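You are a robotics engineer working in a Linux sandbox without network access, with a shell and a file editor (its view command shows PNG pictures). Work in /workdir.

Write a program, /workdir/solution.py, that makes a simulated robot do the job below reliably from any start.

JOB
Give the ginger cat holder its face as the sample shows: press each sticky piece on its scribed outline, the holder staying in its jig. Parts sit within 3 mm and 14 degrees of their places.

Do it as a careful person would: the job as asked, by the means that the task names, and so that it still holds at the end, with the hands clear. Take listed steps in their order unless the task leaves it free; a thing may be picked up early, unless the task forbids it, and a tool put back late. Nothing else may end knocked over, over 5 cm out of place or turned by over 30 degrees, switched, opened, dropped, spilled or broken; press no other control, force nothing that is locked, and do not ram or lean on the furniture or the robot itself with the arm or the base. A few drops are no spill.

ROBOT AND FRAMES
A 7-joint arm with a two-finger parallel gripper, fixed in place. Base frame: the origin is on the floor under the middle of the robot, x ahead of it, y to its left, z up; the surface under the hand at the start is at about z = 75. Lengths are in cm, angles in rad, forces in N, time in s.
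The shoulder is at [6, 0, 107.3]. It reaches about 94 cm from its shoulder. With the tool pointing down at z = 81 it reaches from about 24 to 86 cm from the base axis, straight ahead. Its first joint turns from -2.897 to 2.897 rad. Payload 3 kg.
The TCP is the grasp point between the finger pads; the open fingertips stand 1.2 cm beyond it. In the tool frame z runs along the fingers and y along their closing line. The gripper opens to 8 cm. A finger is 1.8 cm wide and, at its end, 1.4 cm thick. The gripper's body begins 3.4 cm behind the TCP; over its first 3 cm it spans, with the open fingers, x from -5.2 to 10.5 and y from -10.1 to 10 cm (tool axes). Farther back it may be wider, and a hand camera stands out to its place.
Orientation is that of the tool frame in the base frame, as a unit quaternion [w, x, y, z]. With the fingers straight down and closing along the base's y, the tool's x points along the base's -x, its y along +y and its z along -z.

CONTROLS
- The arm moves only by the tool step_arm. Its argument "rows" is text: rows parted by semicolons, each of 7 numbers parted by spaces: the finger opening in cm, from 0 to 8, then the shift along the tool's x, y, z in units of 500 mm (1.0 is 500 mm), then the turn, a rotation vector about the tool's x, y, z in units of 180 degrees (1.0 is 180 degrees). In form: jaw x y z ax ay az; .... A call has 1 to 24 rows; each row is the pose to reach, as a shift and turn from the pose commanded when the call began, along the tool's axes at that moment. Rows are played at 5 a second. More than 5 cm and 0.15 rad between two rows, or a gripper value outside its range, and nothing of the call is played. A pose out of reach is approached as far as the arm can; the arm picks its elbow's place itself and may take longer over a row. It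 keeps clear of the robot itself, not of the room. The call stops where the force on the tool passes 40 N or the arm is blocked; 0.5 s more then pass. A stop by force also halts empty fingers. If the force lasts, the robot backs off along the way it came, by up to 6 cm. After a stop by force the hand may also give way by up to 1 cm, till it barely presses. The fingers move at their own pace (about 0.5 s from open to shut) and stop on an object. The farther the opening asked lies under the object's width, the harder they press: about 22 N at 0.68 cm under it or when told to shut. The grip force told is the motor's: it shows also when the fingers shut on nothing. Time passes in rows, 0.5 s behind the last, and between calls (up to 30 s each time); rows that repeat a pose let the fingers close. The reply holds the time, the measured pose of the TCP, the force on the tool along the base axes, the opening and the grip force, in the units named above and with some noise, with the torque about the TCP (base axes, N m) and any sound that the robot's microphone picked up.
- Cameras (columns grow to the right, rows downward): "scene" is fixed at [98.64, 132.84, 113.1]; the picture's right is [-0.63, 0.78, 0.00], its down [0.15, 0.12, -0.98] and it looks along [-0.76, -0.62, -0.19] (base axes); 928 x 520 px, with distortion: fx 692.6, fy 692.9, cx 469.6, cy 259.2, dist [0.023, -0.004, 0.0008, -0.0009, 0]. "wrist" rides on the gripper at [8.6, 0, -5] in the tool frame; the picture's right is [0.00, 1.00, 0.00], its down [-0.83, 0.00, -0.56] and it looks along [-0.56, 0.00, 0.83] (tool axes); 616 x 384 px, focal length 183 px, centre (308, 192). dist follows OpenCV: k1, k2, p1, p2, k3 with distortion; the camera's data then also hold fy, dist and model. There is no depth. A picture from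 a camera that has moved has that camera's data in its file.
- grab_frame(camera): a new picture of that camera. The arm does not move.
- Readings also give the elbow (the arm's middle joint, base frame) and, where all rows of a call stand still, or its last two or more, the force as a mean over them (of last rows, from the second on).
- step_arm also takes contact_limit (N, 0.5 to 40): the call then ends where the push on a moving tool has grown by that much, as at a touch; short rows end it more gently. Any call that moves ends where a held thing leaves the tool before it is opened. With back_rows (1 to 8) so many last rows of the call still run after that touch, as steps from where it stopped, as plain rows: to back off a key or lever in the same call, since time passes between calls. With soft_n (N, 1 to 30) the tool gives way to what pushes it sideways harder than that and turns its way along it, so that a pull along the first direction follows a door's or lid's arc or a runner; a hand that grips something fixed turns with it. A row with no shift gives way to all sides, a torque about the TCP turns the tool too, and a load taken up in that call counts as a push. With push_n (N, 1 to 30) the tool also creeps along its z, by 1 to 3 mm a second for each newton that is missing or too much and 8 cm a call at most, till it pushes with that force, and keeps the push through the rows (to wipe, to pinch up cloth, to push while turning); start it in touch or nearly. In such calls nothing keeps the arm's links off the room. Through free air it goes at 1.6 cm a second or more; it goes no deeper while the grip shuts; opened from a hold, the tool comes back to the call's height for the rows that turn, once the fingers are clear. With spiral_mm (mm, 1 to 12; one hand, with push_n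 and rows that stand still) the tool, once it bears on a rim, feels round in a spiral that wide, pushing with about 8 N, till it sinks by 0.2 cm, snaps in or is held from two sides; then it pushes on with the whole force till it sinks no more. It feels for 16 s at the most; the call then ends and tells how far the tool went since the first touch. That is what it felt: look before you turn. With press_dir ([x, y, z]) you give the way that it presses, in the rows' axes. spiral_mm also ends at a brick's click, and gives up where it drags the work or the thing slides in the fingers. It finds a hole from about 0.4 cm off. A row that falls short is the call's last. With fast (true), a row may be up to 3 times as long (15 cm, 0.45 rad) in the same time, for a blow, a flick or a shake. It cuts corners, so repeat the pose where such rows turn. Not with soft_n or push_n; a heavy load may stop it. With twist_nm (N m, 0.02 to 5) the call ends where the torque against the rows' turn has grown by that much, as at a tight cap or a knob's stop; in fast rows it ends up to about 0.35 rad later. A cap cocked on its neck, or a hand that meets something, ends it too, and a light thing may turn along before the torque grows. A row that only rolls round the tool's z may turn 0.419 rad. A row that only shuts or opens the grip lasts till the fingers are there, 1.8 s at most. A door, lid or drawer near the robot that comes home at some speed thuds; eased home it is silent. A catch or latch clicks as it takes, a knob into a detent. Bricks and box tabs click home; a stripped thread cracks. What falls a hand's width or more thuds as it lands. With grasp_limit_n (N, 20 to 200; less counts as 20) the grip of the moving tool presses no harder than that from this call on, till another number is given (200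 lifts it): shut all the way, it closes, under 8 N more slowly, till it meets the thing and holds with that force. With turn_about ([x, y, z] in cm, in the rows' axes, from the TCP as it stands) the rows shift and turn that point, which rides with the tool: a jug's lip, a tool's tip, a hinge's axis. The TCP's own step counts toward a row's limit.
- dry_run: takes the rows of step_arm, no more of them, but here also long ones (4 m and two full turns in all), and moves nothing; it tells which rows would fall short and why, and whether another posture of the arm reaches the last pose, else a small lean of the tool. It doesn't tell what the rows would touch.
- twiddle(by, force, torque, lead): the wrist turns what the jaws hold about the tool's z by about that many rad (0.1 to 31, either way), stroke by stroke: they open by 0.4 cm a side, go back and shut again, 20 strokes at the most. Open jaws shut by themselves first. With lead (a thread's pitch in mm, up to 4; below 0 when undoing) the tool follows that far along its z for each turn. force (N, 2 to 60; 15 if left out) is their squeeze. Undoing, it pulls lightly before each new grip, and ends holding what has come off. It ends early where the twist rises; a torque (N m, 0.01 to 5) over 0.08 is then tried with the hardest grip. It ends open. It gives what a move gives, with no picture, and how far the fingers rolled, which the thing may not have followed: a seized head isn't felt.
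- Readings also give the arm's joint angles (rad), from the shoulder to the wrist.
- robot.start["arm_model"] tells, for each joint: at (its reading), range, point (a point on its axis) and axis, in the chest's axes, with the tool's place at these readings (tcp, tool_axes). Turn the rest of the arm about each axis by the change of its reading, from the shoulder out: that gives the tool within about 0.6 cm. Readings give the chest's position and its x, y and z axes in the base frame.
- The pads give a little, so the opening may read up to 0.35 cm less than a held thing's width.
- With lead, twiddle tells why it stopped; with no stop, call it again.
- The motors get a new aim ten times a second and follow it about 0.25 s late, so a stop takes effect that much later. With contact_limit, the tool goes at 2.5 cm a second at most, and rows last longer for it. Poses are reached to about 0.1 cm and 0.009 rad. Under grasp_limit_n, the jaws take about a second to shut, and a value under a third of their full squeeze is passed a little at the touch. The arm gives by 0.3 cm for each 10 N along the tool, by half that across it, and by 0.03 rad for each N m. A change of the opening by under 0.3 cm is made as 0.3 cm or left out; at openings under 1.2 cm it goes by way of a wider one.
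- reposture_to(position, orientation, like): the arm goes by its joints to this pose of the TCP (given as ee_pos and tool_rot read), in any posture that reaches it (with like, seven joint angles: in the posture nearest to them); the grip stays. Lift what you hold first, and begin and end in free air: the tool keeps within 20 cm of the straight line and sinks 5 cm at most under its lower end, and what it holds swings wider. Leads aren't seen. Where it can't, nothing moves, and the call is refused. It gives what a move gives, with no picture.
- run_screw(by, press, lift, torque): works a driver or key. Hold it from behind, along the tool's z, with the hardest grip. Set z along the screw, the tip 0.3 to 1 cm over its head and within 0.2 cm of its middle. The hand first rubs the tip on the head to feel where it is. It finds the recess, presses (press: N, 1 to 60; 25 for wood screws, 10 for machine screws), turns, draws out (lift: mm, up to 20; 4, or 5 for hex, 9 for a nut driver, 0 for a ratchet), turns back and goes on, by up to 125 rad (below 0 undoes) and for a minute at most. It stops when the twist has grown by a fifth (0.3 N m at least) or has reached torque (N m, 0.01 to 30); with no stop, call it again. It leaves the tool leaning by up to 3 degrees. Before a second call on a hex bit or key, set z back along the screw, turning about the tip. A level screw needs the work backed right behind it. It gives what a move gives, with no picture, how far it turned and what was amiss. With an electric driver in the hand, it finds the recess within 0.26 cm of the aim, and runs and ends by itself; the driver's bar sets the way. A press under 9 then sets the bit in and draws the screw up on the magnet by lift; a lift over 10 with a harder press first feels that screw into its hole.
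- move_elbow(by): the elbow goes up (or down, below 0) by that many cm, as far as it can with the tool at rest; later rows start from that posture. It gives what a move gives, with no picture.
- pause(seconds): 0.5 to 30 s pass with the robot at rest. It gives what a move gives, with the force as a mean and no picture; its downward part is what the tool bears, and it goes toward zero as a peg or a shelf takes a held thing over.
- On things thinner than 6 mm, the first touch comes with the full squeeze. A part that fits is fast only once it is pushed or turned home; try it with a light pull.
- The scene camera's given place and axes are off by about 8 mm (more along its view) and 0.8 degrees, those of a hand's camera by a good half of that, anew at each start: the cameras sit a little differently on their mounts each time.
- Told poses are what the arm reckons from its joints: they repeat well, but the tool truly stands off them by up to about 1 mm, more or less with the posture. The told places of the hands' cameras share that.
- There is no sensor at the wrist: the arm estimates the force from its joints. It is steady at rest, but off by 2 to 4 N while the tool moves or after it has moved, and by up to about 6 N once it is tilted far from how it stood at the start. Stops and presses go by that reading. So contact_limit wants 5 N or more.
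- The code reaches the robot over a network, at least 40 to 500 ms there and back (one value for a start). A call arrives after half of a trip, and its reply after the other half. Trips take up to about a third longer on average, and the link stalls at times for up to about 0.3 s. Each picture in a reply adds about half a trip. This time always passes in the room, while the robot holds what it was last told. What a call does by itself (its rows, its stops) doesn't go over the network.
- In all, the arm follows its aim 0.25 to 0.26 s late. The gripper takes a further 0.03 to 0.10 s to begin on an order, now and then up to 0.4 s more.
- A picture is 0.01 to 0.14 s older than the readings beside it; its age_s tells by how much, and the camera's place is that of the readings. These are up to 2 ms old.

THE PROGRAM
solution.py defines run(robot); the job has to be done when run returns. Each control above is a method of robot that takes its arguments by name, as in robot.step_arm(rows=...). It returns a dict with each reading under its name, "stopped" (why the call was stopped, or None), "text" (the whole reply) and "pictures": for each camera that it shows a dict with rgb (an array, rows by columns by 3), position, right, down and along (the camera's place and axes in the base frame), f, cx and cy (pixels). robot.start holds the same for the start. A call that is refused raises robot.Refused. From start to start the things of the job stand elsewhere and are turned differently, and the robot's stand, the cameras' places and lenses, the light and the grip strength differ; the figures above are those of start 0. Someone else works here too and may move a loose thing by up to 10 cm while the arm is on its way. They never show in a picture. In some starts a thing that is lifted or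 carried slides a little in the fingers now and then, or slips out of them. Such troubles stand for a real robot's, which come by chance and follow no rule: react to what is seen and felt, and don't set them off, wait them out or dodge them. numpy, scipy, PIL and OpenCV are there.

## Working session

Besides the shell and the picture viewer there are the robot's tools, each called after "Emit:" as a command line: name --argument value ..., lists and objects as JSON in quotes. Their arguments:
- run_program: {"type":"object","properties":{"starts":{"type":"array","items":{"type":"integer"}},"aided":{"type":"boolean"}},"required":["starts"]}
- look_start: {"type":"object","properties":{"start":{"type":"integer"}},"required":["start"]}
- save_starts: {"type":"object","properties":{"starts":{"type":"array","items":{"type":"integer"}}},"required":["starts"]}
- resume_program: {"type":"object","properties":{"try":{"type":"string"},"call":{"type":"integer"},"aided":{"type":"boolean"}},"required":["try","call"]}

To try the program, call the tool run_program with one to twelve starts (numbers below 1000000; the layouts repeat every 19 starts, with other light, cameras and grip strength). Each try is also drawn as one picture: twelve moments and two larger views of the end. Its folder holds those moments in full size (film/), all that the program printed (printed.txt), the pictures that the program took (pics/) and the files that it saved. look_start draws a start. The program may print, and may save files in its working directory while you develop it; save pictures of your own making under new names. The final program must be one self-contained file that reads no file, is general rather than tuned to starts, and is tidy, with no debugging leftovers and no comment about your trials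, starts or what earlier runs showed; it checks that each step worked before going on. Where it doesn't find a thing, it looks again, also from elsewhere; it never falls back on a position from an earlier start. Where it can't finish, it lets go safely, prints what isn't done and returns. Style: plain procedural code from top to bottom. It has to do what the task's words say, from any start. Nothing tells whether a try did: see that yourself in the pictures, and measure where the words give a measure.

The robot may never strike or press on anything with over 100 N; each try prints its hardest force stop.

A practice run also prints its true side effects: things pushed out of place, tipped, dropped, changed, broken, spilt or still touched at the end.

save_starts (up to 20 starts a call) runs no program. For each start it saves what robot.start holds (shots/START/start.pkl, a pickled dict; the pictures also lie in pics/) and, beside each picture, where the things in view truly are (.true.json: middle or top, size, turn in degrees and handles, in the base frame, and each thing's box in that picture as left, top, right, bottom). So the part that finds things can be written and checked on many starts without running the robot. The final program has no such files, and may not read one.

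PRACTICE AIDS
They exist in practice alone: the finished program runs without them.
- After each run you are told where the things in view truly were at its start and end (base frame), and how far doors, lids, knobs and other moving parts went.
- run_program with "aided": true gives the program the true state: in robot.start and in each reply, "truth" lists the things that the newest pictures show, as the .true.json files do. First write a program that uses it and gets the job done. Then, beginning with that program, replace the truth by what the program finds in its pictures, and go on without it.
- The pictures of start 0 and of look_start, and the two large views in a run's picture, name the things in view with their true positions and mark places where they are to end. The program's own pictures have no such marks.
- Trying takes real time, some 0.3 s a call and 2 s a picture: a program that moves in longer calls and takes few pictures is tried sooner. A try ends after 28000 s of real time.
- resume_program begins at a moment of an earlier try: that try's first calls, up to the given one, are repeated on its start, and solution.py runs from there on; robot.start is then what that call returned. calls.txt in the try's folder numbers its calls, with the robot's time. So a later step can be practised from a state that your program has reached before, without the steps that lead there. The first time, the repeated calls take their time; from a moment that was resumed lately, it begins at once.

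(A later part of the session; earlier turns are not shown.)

View /workdir/pics/a.png

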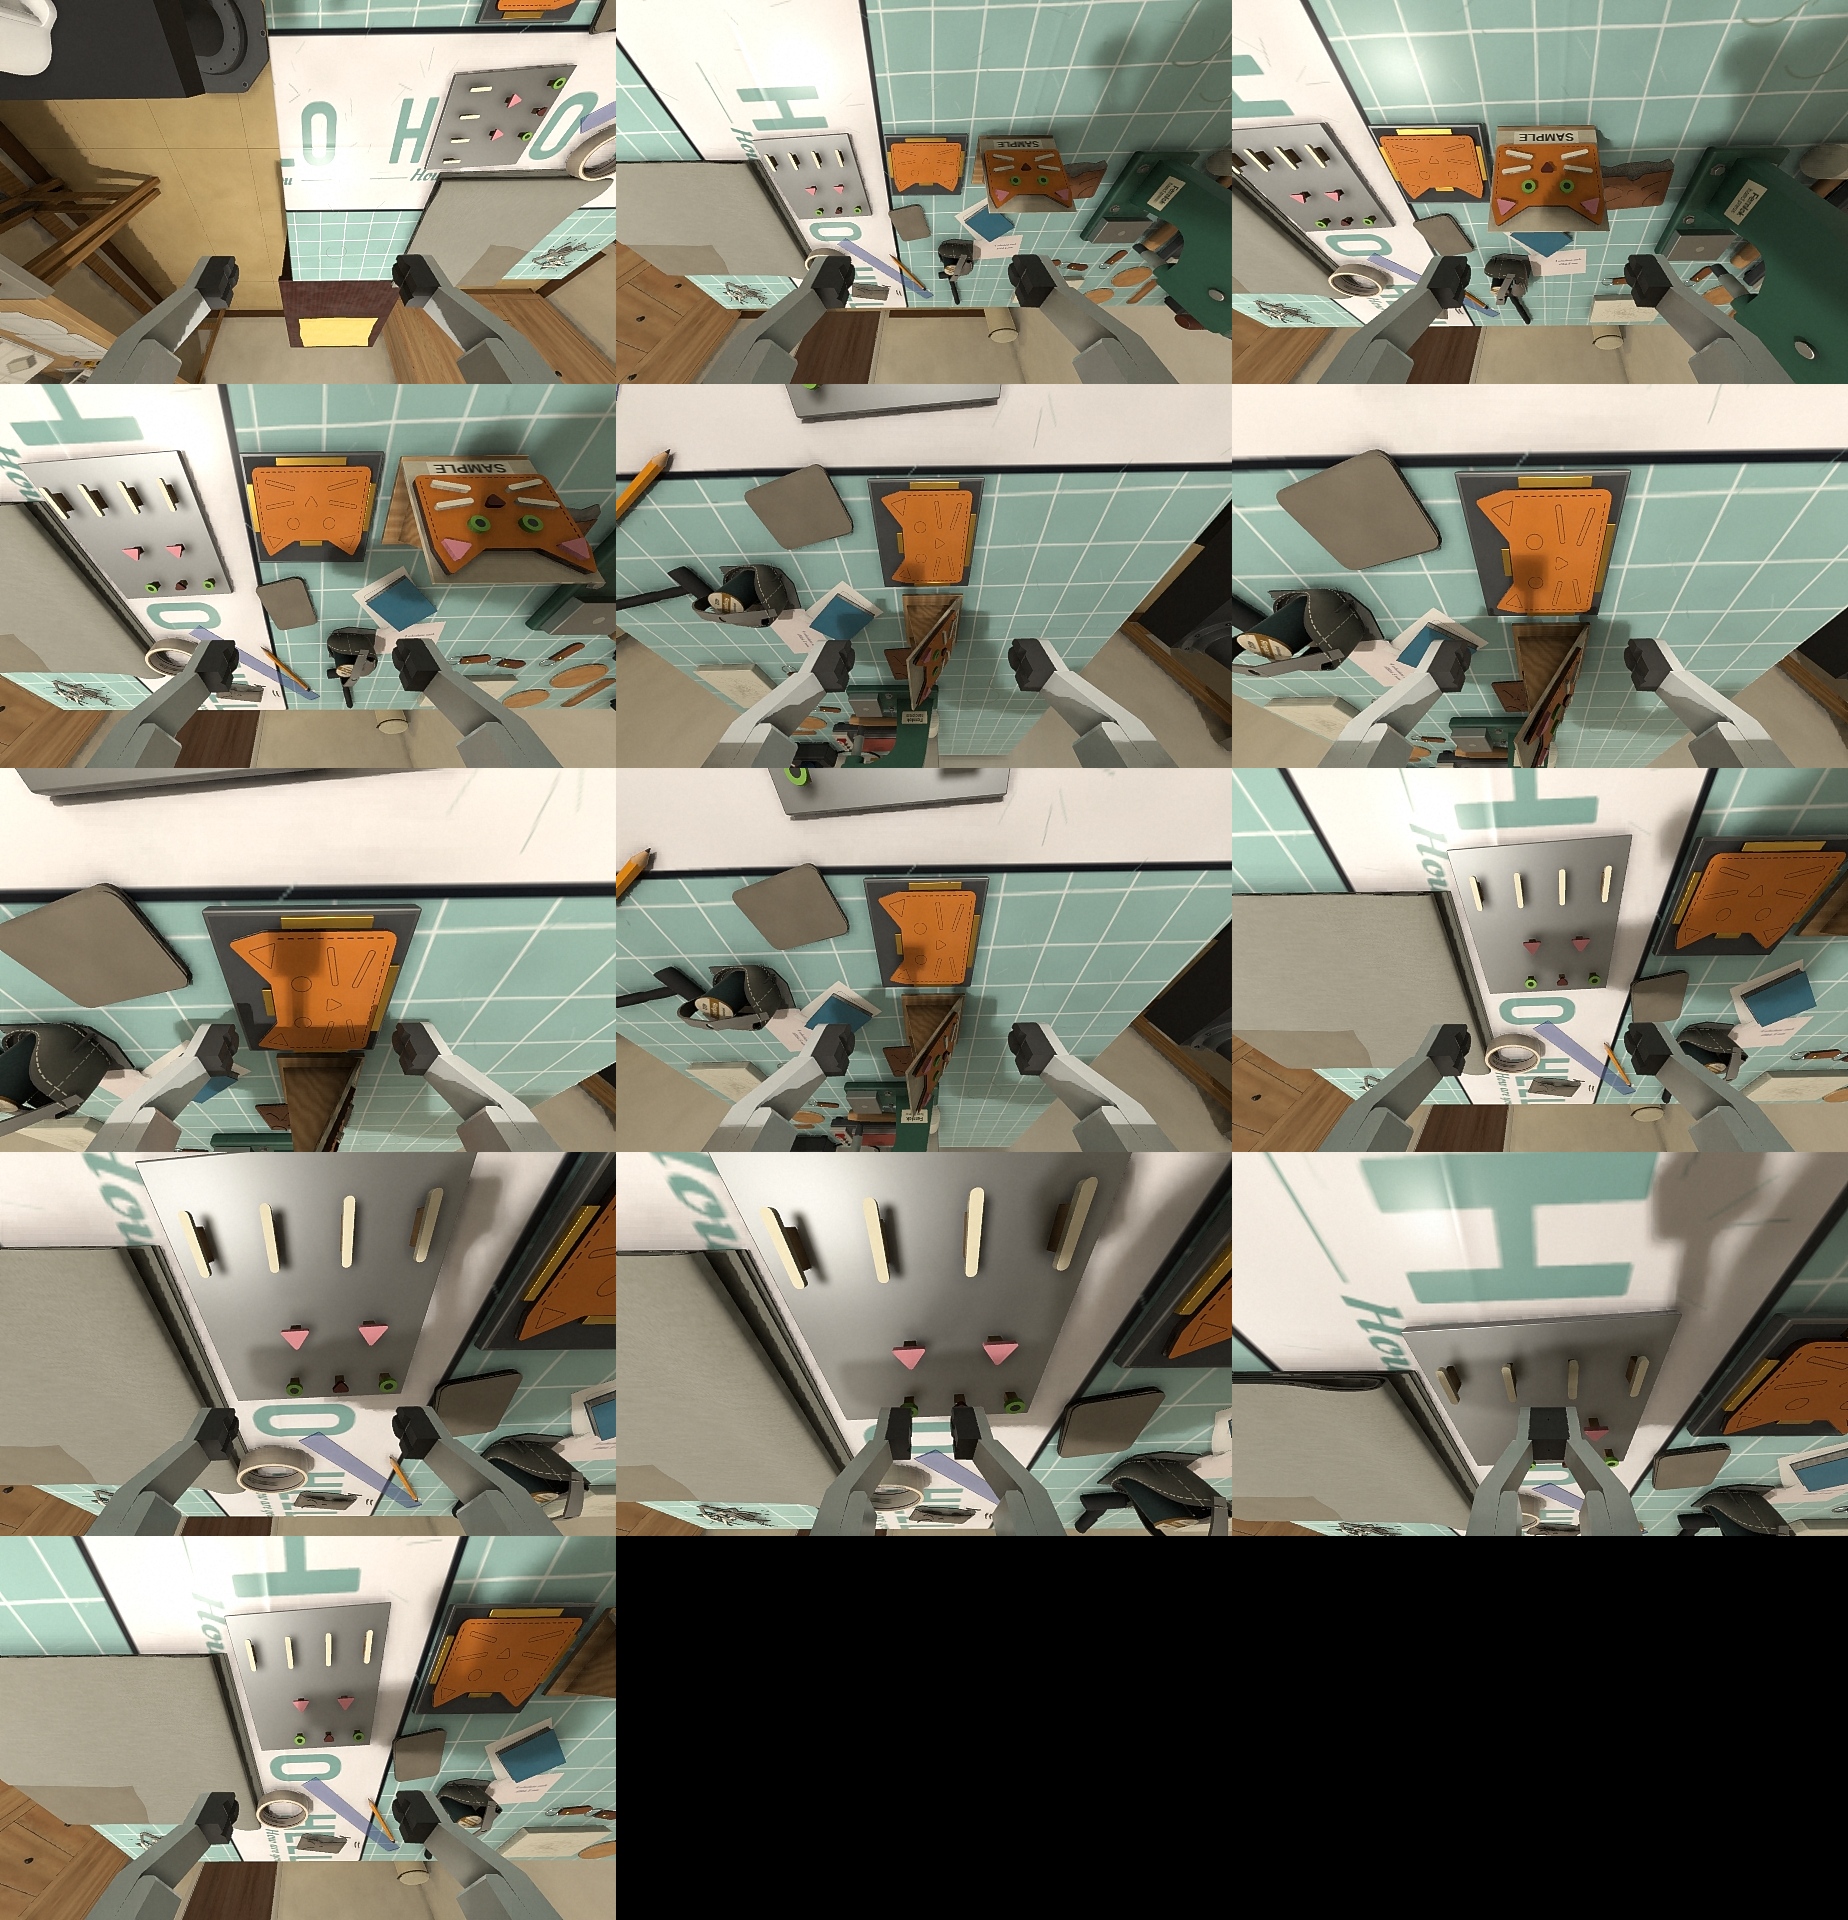

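View /workdir/runs/003_start1/film.png

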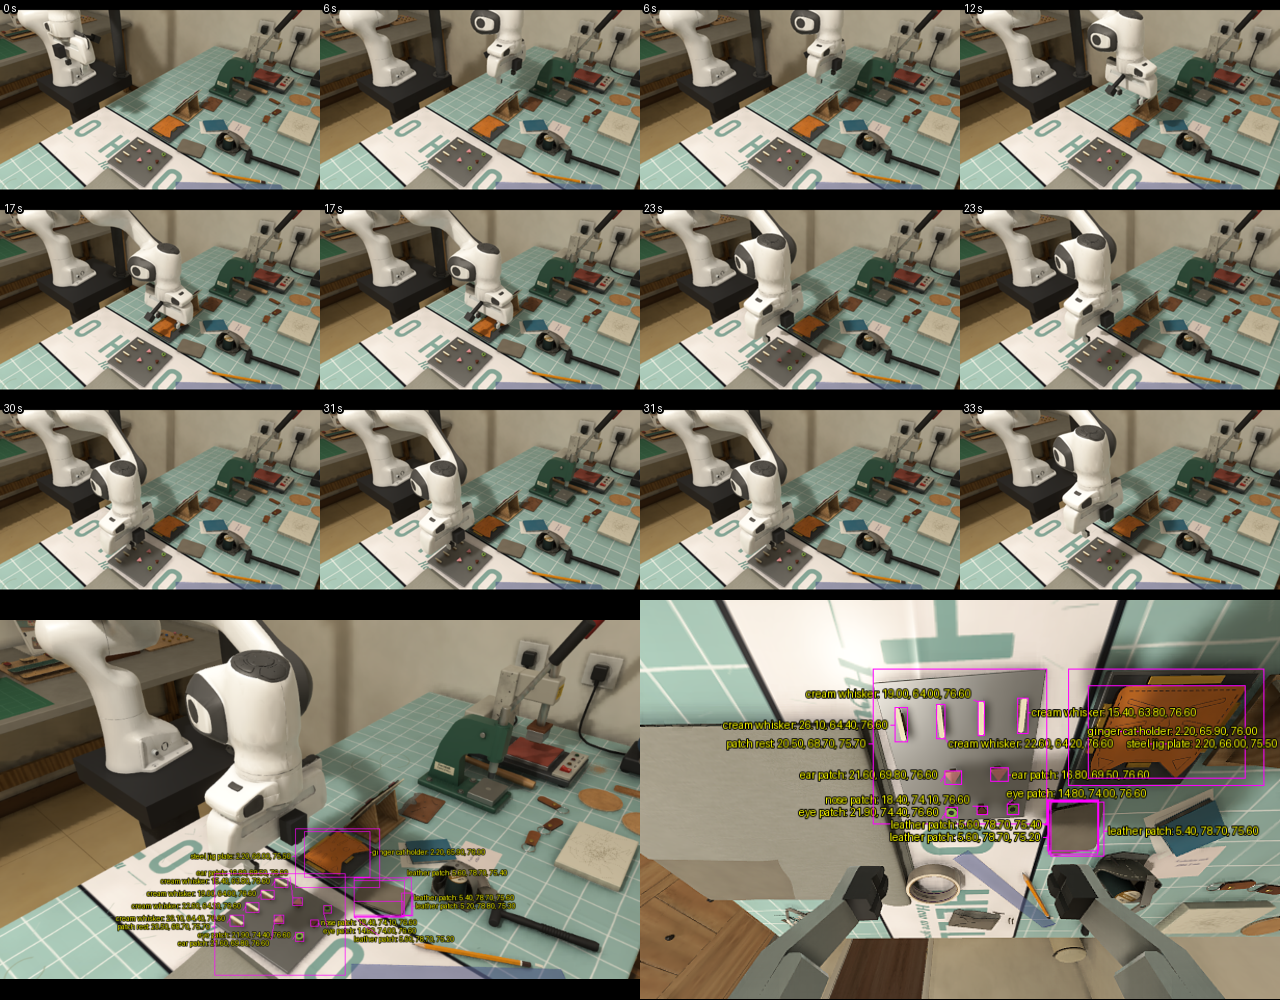

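```bash
cd /workdir; cat > rect.py <<'E'
import pickle,numpy as np,cv2
from scipy.spatial.transform import Rotation as Rot
np.set_printoptions(precision=3,suppress=True,linewidth=200)
def rect(pic,c,z,half,res):
    n=int(2*half/res)
    xs=c[0]+(np.arange(n)-n/2+.5)*res; ys=c[1]-(np.arange(n)-n/2+.5)*res
    X,Y=np.meshgrid(xs,ys);P=np.stack([X,Y,np.full_like(X,z)],-1)-pic['position']
    d=P@pic['along'];u=pic['cx']+pic['f']*(P@pic['right'])/d;v=pic['cy']+pic['f']*(P@pic['down'])/d
    return cv2.remap(pic['rgb'],u.astype('f4'),v.astype('f4'),cv2.INTER_CUBIC)
if __name__=='__main__':
    L=pickle.load(open('runs/003_start1/log.pkl','rb'))
    print(L[0].keys())
    W=[g['pictures']['wrist'] for g in L if 'wrist' in g['pictures']]
    a=[rect(W[i],(2.2,65.9),76.2,7,.022) for i in (2,4,5)]
    b=[rect(W[i],(20.5,68.7),76.7,7,.022) for i in (7,8,9)]
    cv2.imwrite('pics/a.png',np.vstack([np.hstack(a),np.hstack(b)])[...,::-1])
    print(L[5]['truth'])
E
python3 rect.py
```

```text
dict_keys(['stopped', 'text', 'taken', 'truth', 'pictures'])
[{'name': 'nose patch', 'centre': [18.4, 74.1, 76.6], 'size': [1.2, 1.0, 0.3], 'yaw': 3.0, 'tilt': 0, 'foot_top_z': [76.4, 76.7]}, {'name': 'eye patch', 'centre': [14.8, 74.0, 76.6], 'size': [1.3, 1.3, 0.3], 'yaw': 3.0, 'tilt': 0, 'foot_top_z': [76.4, 76.7]}, {'name': 'eye patch', 'centre': [21.9, 74.4, 76.6], 'size': [1.3, 1.3, 0.3], 'yaw': 3.0, 'tilt': 0, 'foot_top_z': [76.4, 76.7]}, {'name': 'ear patch', 'centre': [16.8, 69.5, 76.6], 'size': [1.7, 1.4, 0.3], 'yaw': 3.0, 'tilt': 0, 'foot_top_z': [76.4, 76.7]}, {'name': 'ear patch', 'centre': [21.6, 69.8, 76.6], 'size': [1.7, 1.4, 0.3], 'yaw': 3.0, 'tilt': 0, 'foot_top_z': [76.4, 76.7]}, {'name': 'cream whisker', 'centre': [15.4, 63.8, 76.6], 'size': [2.8, 0.5, 0.3], 'yaw': 93.0, 'tilt':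 0, 'foot_top_z': [76.4, 76.7]}, {'name': 'cream whisker', 'centre': [19.0, 64.0, 76.6], 'size': [2.8, 0.5, 0.3], 'yaw': 93.0, 'tilt': 0, 'foot_top_z': [76.4, 76.7]}, {'name': 'cream whisker', 'centre': [22.6, 64.2, 76.6], 'size': [2.8, 0.5, 0.3], 'yaw': 93.0, 'tilt': 0, 'foot_top_z': [76.4, 76.7]}, {'name': 'cream whisker', 'centre': [26.1, 64.4, 76.6], 'size': [2.8, 0.5, 0.3], 'yaw': 93.0, 'tilt': 0, 'foot_top_z': [76.4, 76.7]}, {'name': 'ginger cat holder', 'centre': [2.2, 65.9, 76.0], 'size': [10.4, 8.5, 0.4], 'yaw': 0.0, 'tilt': 0, 'foot_top_z': [75.8, 76.2]}, {'name': 'steel jig plate', 'centre': [2.2, 66.0, 75.5], 'size': [12.4, 10.8, 1.1], 'yaw': 0.0, 'tilt': 0, 'foot_top_z': [75.0, 76.1]}, {'name': 'leather patch', 'centre': [5.4, 78.7, 75.6], 'size': [6.2, 8.8, 0.1], 'yaw': -165.0, 'tilt': 0, 'foot_top_z': [75.5, 75.6]}, {'name': 'leather patch', 'centre': [5.6, 78.7, 75.4], 'size': [6.2, 8.8, 0.1], 'yaw': -164.0, 'tilt': 0, 'foot_top_z': [75.4, 75.5]}, {'name': 'leather patch', 'centre': [5.2, 78.8, 75.3], 'size': [6.2, 8.8, 0.1], 'yaw': -166.0, 'tilt': 0, 'foot_top_z': [75.2, 75.4]}, {'name': 'leather patch', 'centre': [5.6, 78.7, 75.2], 'size': [6.2, 8.8, 0.1], 'yaw': -163.0, 'tilt': 0, 'foot_top_z': [75.1, 75.2]}, {'name': 'leather patch', 'centre': [5.2, 78.7, 75.1], 'size': [6.2, 8.8, 0.1], 'yaw': -165.0, 'tilt': 0, 'foot_top_z': [75.0, 75.1]}]
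```

View /workdir/pics/a.png

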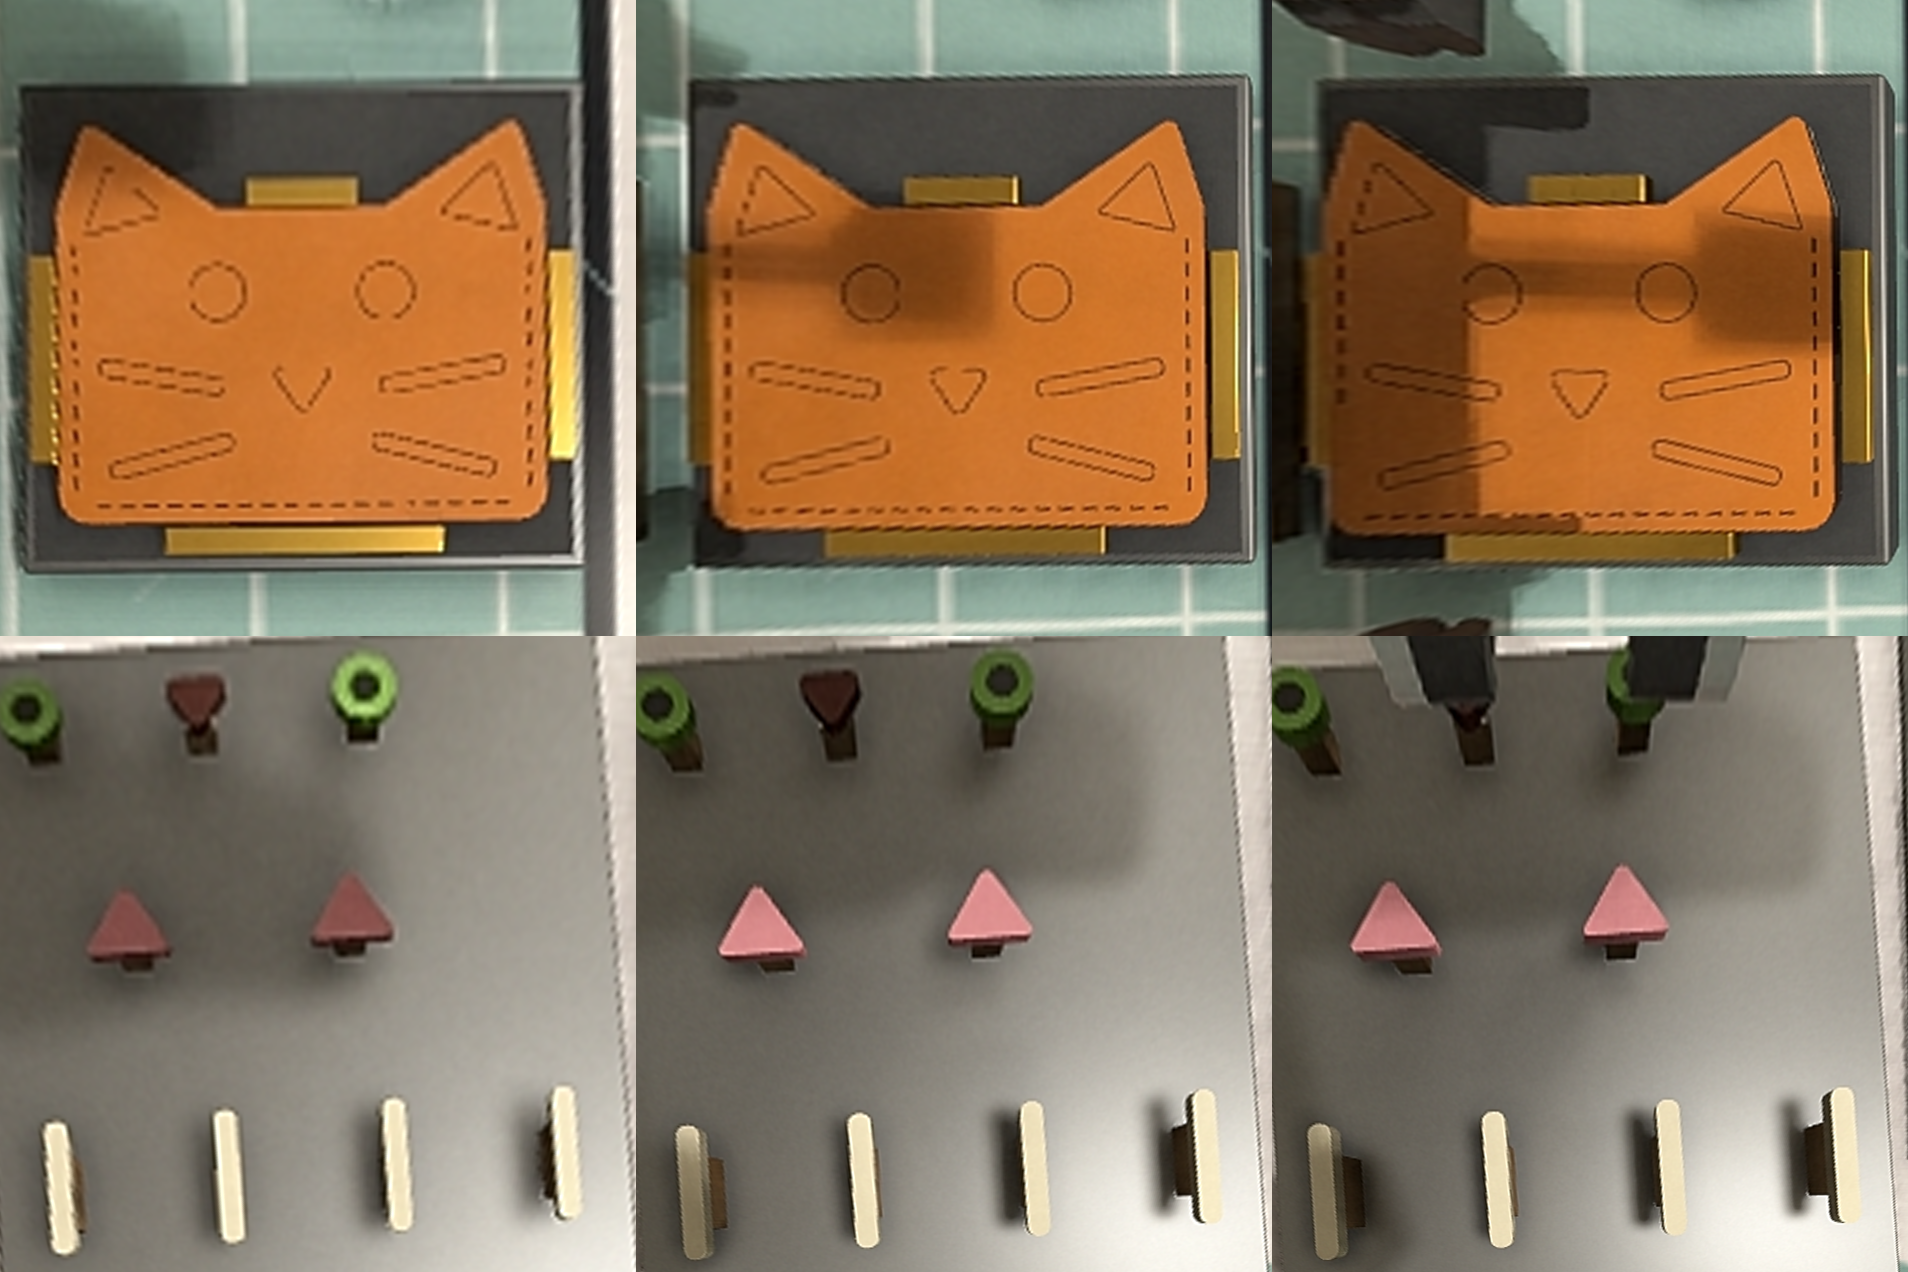

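```bash
cd /workdir; python3 -c "
import cv2,numpy as np
a=cv2.imread('runs/003_start1/pics/015_scene.png')[150:400,380:640]
b=cv2.imread('runs/003_start1/pics/028_scene.png')[220:470,270:530]
c=cv2.imread('runs/003_start1/pics/024_wrist.png')[230:355,243:373]
d=cv2.imread('runs/003_start1/pics/014_wrist.png')[230:355,143:273]
f=lambda i,s:cv2.resize(i,None,fx=s,fy=s,interpolation=cv2.INTER_CUBIC)
cv2.imwrite('pics/a.png',np.vstack([np.hstack([f(a,3),f(b,3)]),np.hstack([f(c,6),f(d,6)])]))
"
```

```text
(no output)
```

View /workdir/pics/a.png

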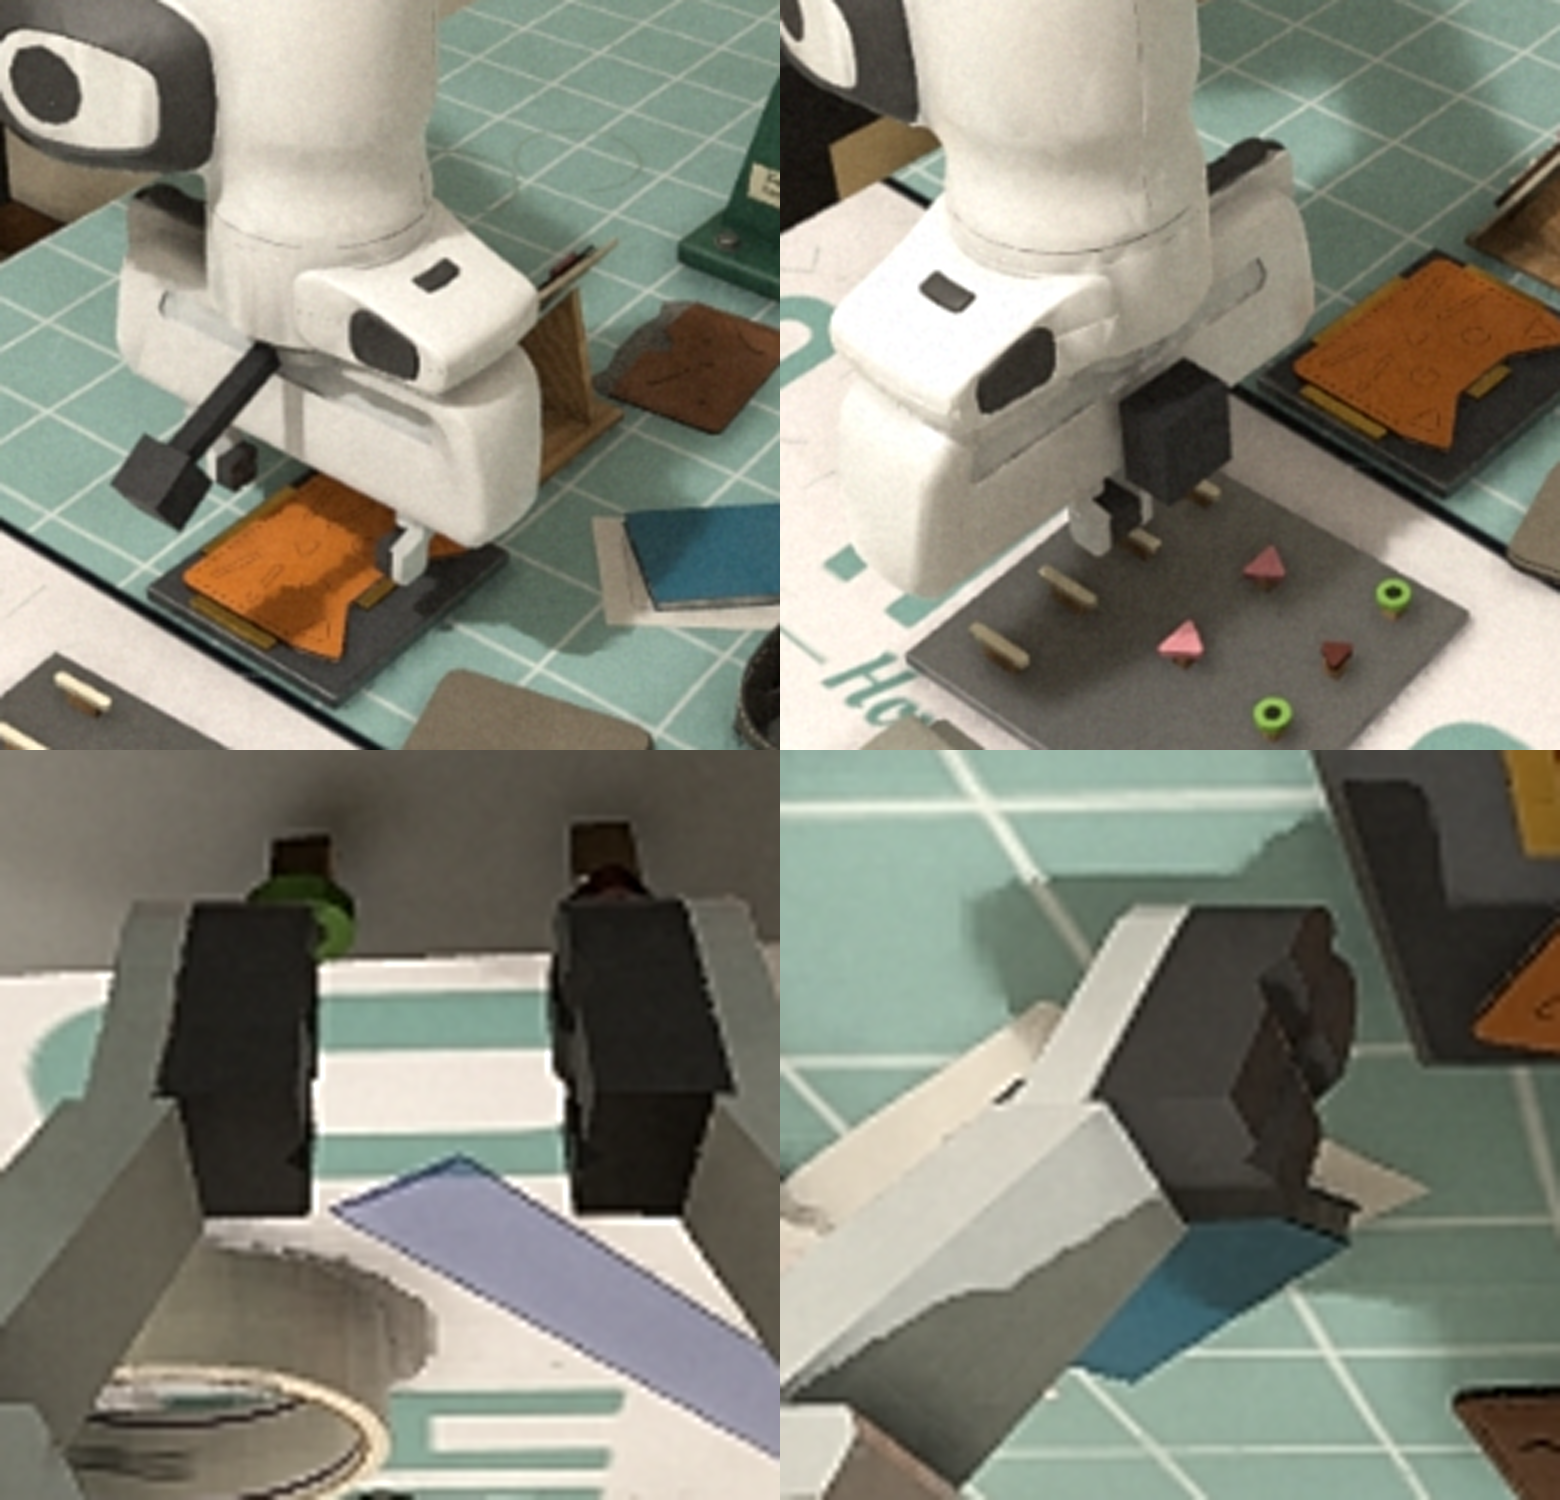

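```bash
cd /workdir; cat > chk.py <<'E'
import re,pickle,numpy as np
from scipy.spatial.transform import Rotation as Rot
np.set_printoptions(precision=3,suppress=True,linewidth=200)
L=pickle.load(open('runs/003_start1/log.pkl','rb'))
W=[g['pictures']['wrist'] for g in L if 'wrist' in g['pictures']]
ls=[l for l in open('runs/003_start1/printed.txt') if l.startswith('cmd')]
for l,w in zip(ls,W):
    p=np.array(eval(re.search(r'ee_pos: (\[.*?\])',l)[1]));q=eval(re.search(r'tool_rot: (\[.*?\])',l)[1])
    R=Rot.from_quat([q[1],q[2],q[3],q[0]]).as_matrix()
    print(l[:24],p,R.T@(w['position']-p),R.T@w['right'],R.T@w['along'],w['age_s'])
E
python3 chk.py
```

```text
cmd [ 2.2 60.9 98. ] clo [ 2.15 60.93 98.01] [ 8.535  0.071 -4.96 ] [-0.002  1.    -0.001] [-0.564 -0.001  0.826] 0.047
cmd [-10.8  63.9  92. ]  [-10.84  63.96  91.97] [ 8.541  0.029 -4.964] [ 0.002  1.    -0.004] [-0.562  0.004  0.827] 0.044
cmd [ 2.2 68.9 90. ] clo [ 2.23 68.88 89.97] [ 8.507  0.127 -4.988] [-0.001  1.    -0.   ] [-0.562 -0.     0.827] 0.045
cmd [ 2.2 65.9 90. ] clo [ 2.14 65.91 90.  ] [ 8.58  -0.076 -4.973] [-0.005  1.    -0.001] [-0.563 -0.002  0.826] 0.022
cmd [ 1.2 65.9 84. ] clo [ 1.15 65.93 83.95] [ 8.55  -0.077 -4.973] [0.001 1.    0.001] [-0.563 -0.     0.827] 0.026
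cmd [ 3.2 65.9 80. ] clo [ 3.16 65.93 79.99] [ 8.53  -0.087 -4.983] [ 0.001  1.    -0.001] [-0.563  0.001  0.827] 0.043
cmd [ 3.2 65.9 88. ] clo [ 3.17 65.87 87.93] [ 8.54  -0.157 -5.023] [ 0.     1.    -0.001] [-0.563  0.001  0.826] 0.034
cmd [20.5 68.7 88. ] clo [20.46 68.68 88.  ] [ 8.489  0.038 -4.982] [ 0.005  1.    -0.001] [-0.563  0.004  0.826] 0.054
cmd [20.5 71.7 82. ] clo [20.48 71.69 82.06] [ 8.57   0.066 -4.9  ] [ 0.     1.    -0.002] [-0.562  0.001  0.827] 0.025
cmd [20.5 71.7 80. ] clo [20.48 71.68 80.02] [ 8.513  0.083 -4.972] [ 0.  1. -0.] [-0.563  0.     0.827] 0.039
cmd [20.5 64.7 79.5] clo [20.46 64.67 79.5 ] [ 8.482  0.076 -5.028] [-0.     1.    -0.002] [-0.559  0.001  0.829] 0.022
cmd [20.5 68.7 90. ] clo [20.44 68.64 89.94] [ 8.473  0.023 -5.052] [ 0.     1.    -0.001] [-0.562  0.001  0.827] 0.027
```

```bash
cd /workdir; cat > t1.py <<'E'
import pickle,json,numpy as np,cv2
np.set_printoptions(precision=2,suppress=True,linewidth=200)
def project(pic,P):
    d=P-pic['position'];z=d@pic['along'];zz=np.maximum(z,1e-3)
    x=d@pic['right']/zz;y=d@pic['down']/zz
    if 'dist' in pic:
        k1,k2,p1,p2,k3=pic['dist'];r=np.minimum(x*x+y*y,1.5);g=1+k1*r+k2*r*r+k3*r**3
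        x,y=x*g+2*p1*x*y+p2*(r+2*x*x),y*g+p1*(r+2*y*y)+2*p2*x*y
    return np.stack([pic['cx']+pic['f']*x,pic['cy']+pic.get('fy',pic['f'])*y],-1)
def top(pic,c,z,half,res):
    g=np.arange(-half,half+res/2,res);X,Y=np.meshgrid(c[0]+g,c[1]+g)
    uv=np.clip(project(pic,np.stack([X,Y,np.full_like(X,z)],-1)),-9,2000).astype('f4')
    return cv2.remap(pic['rgb'],uv[...,0],uv[...,1],cv2.INTER_LINEAR),X,Y
def ginger(rgb):
    r,g,b=np.moveaxis(rgb.astype('f4')+4,-1,0)
    ramp=lambda v,a,b:np.clip((v-a)/(b-a),0,1)
    return ramp(b/r,.40,.27)*ramp(g/r,.68,.58)*ramp(g/r,.28,.36)*ramp(r,35,60)
out=[]
for i in range(19):
    s=pickle.load(open(f'shots/{i}/start.pkl','rb'))
    im,X,Y=top(s['pictures']['scene'],(0,0),76.2,95,.4)
    m=ginger(im)
    sc=cv2.blur(m,(17,17))
    c=[]
    sc2=sc.copy()
    for k in range(3):
        j=np.unravel_index(sc2.argmax(),sc.shape);c.append((X[j],Y[j],sc2[j]));cv2.circle(sc2,j[::-1],22,0,-1)
    t=[x for x in json.load(open(f'shots/{i}/pics/000_scene.true.json'))['things'] if x['name']=='ginger cat holder']
    j=np.unravel_index(sc.argmax(),sc.shape)
    print(i,np.array(c).ravel(),t[0]['centre'] if t else None,im[j])
E
python3 t1.py
```

```text
0 [ 10.2   61.8    0.66 -34.2  -85.     0.27 -19.4  -86.6    0.19] [7.2, 60.9, 76.0] [194 116  51]
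1 [  3.    66.2    0.94 -61.    81.     0.2   11.8   66.6    0.14] [2.2, 65.9, 76.0] [201 113  38]
2 [ 1.4  64.6   0.63 49.8  26.2   0.17 56.2  33.    0.15] None [161  95  47]
3 [  2.6   55.4    0.92 -37.4  -93.8    0.12  -4.6   60.6    0.09] None [184 105  41]
4 [ 0.2  53.4   0.79  8.2  57.4   0.12  7.8  48.6   0.06] None [215 126  50]
5 [  8.2   65.8    0.95 -19.8  -79.8    0.27 -59.8   79.     0.13] [7.2, 65.9, 76.0] [197 113  43]
6 [  8.6   59.8    0.94 -24.6  -89.8    0.51 -21.8  -81.4    0.27] None [178  99  35]
7 [ 47.    49.8    0.54 -81.   -37.4    0.07  69.8   63.8    0.04] None [192 116  51]
8 [ 2.6  54.6   0.8  -6.2  55.    0.12  7.   84.2   0.07] None [176 102  42]
9 [ 43.4   43.4    0.85  11.4   95.     0.08 -15.8    0.6    0.07] [41.1, 45.1, 76.0] [197 112  41]
10 [  8.2   55.4    0.61   1.    60.6    0.04 -24.6  -94.6    0.04] None [200 122  52]
11 [  7.8   55.4    0.86  69.4  -88.2    0.33  84.2  -20.2    0.31] None [188 110  49]
12 [ 20.6   56.6    0.95 -19.8  -87.4    0.31  13.4   61.8    0.12] None [197 112  44]
13 [ 55.     4.6    0.97  70.6   69.4    0.27 -26.2  -30.2    0.18] None [197 111  38]
14 [ 14.6   67.     0.62 -17.4  -83.     0.23  19.    95.     0.05] None [204 123  51]
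15 [  4.6   55.8    0.92 -23.4  -92.6    0.13   9.    85.     0.12] [2.2, 55.9, 76.0] [198 110  43]
16 [  4.6   67.4    0.98 -41.4  -75.4    0.75 -37.4  -67.4    0.43] [2.2, 65.9, 76.0] [198 106  36]
17 [ 17.8   54.6    0.88 -27.   -95.     0.12 -18.2  -94.6    0.12] None [191 111  44]
18 [  6.2   62.2    0.69  29.   -27.     0.07  33.8  -19.4    0.06] [7.2, 60.9, 76.0] [200 117  54]
```

```bash
cd /workdir; mkdir -p dev; cat > dev/base.py <<'E'
import cv2
import numpy as np
from scipy.optimize import least_squares, minimize
from scipy.spatial.transform import Rotation

UP = np.array([0.0, 0.0, 1.0])
SILHOUETTE = np.array([(-5.2, -4.25), (5.2, -4.25), (5.2, 2.45), (4.5, 4.3), (1.75, 2.45),
                       (-1.75, 2.45), (-4.5, 4.3), (-5.2, 2.45)])

def rot2(a):
    return np.array([[np.cos(a), -np.sin(a)], [np.sin(a), np.cos(a)]])

def wrap(a, period=2 * np.pi):
    return (a + period / 2) % period - period / 2

def ramp(v, zero, one):
    return np.clip((v - zero) / (one - zero), 0, 1)

def hand_axes(yaw, lean=0.0):
    x = np.array([np.cos(yaw), np.sin(yaw), 0.0])
    return np.column_stack([x, np.cross(-UP, x), -UP]) @ Rotation.from_rotvec([0, -lean, 0]).as_matrix()

def project(pic, points):
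    d = points - pic['position']
    z = np.maximum(d @ pic['along'], 1e-3)
    x, y = d @ pic['right'] / z, d @ pic['down'] / z
    if 'dist' in pic:
        k1, k2, p1, p2, k3 = pic['dist']
        r = np.minimum(x * x + y * y, 1.5)
        g = 1 + k1 * r + k2 * r * r + k3 * r ** 3
        x, y = x * g + 2 * p1 * x * y + p2 * (r + 2 * x * x), y * g + p1 * (r + 2 * y * y) + 2 * p2 * x * y
    return np.stack([pic['cx'] + pic['f'] * x, pic['cy'] + pic.get('fy', pic['f']) * y], -1)

def sample(image, uv):
    uv = np.clip(uv - 0.5, -9, 4000).astype(np.float32)
    return cv2.remap(image, uv[..., 0], uv[..., 1], cv2.INTER_LINEAR)

def plane_grid(centre, z, half, step, yaw=0.0):
    n = int(round(half / step))
    g = np.arange(-n, n + 1) * step
    xy = np.stack(np.meshgrid(g, g), -1) @ rot2(yaw).T + centre[:2]
    return np.dstack([xy, np.full(xy.shape[:2], z)])

def ginger(rgb):
    r, g, b = np.moveaxis(rgb.astype(np.float32) + 4, -1, 0)
    return ramp(b / r, .45, .32) * ramp(g / r, .72, .62) * ramp(g / r, .25, .33) * ramp(r, 35, 60)

def ginger_spots(pic):
    grid = plane_grid(np.zeros(2), 76.2, 88, 0.4)
    score = cv2.blur(sample(ginger(pic['rgb']), project(pic, grid)), (17, 17))
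    spots = []
    for _ in range(3):
        at = np.unravel_index(score.argmax(), score.shape)
        spots.append((score[at], grid[at][:2]))
        cv2.circle(score, at[::-1], 25, 0, -1)
    return spots

def match_holder(pic, near, half=24):
    step = 0.2
    grid = plane_grid(near, 76.2, half, step)
    image = sample(ginger(pic['rgb']), project(pic, grid))
    best = (-1, None, None)
    for yaw in np.radians(np.arange(0, 360, 4)):
        mask = np.zeros((81, 81), np.float32)
        cv2.fillPoly(mask, [np.int32((SILHOUETTE @ rot2(yaw).T / step + 40) * 16)], 1, shift=4)
        band = cv2.dilate(mask, cv2.getStructuringElement(cv2.MORPH_ELLIPSE, (13, 13))) - mask
        score = cv2.filter2D(image, -1, mask / mask.sum() - band / band.sum())
        at = np.unravel_index(score.argmax(), score.shape)
        if score[at] > best[0]:
            best = (score[at], grid[at][:2], yaw)
    return best

def note(st, reply):
    w, x, y, z = reply['tool_rot']
    st['p'] = np.array(reply['ee_pos'], float)
    st['R'] = Rotation.from_quat([x, y, z, w]).as_matrix()
    st['last'] = reply
    return reply

def move(robot, st, p, R, jaw=None, step=3.0, rest=0, **options):
    if jaw is not None:
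        st['jaw'] = jaw
    while True:
        shift = st['R'].T @ (np.asarray(p) - st['p'])
        turn = Rotation.from_matrix(st['R'].T @ R).as_rotvec()
        n = int(max(1, np.ceil(np.linalg.norm(shift) / step), np.ceil(np.linalg.norm(turn) / 0.14)))
        parts = [min(k / n, 1) for k in range(1, n + rest + 1)][:24]
        rows = ';'.join(' '.join('%.6f' % v for v in (st['jaw'], *(shift * t / 50), *(turn * t / np.pi))) for t in parts)
        reply = note(st, robot.step_arm(rows=rows, **options))
        if parts[-1] == 1 or reply['stopped']:
            return reply
E
cat > dev/survey.py <<'E'
import pickle
def run(robot):
    st={'jaw':8.0}; note(st,robot.start); log=[]
    def look(tag,cam='wrist'):
        g=robot.grab_frame(camera=cam); pic=g['pictures'][cam]
        r=note(st,robot.pause(seconds=0.5))
        log.append(dict(tag=tag,pic=pic,truth=g['truth'],p=st['p'],R=st['R'],gap=r['finger_gap']))
        return pic
    c=ginger_spots(robot.start['pictures']['scene'])[0][1]
    az=np.arctan2(c[1],c[0]-6); u=np.array([np.cos(az),np.sin(az)])
    move(robot,st,[*(c-8*u),100],hand_axes(az+np.pi))
    s,c,yaw=match_holder(look('first'),c)
    print('holder',s,c,np.degrees(yaw))
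    def view(tag,cam,h,psi,lean=0,jaw=8):
        R=hand_axes(yaw+np.radians(psi),np.radians(lean))
        p=np.array([*(c+rot2(yaw)@cam),76.2+h])-R@[8.6,0,-5]
        r=move(robot,st,p,R,jaw,rest=1)
        print(tag,np.round(st['p']-p,2),r['stopped'])
        look(tag)
    view('c0',(-2,0),16,-170)
    view('c1',(0,-4),15,-90)
    view('c2',(6,-3),13,-50)
    view('c3',(4,0),11.5,0)
    view('c4',(7.5,0),8.5,0,jaw=2)
    view('c5',(7,4),15,40)
    view('r0',(19,3),18,0)
    view('r1',(18,-4),14,-90)
    view('r2',(18,3),10,-90)
    pickle.dump(log,open('log.pkl','wb'))
E
cat dev/base.py dev/survey.py > solution.py
```

```text
(no output)
```

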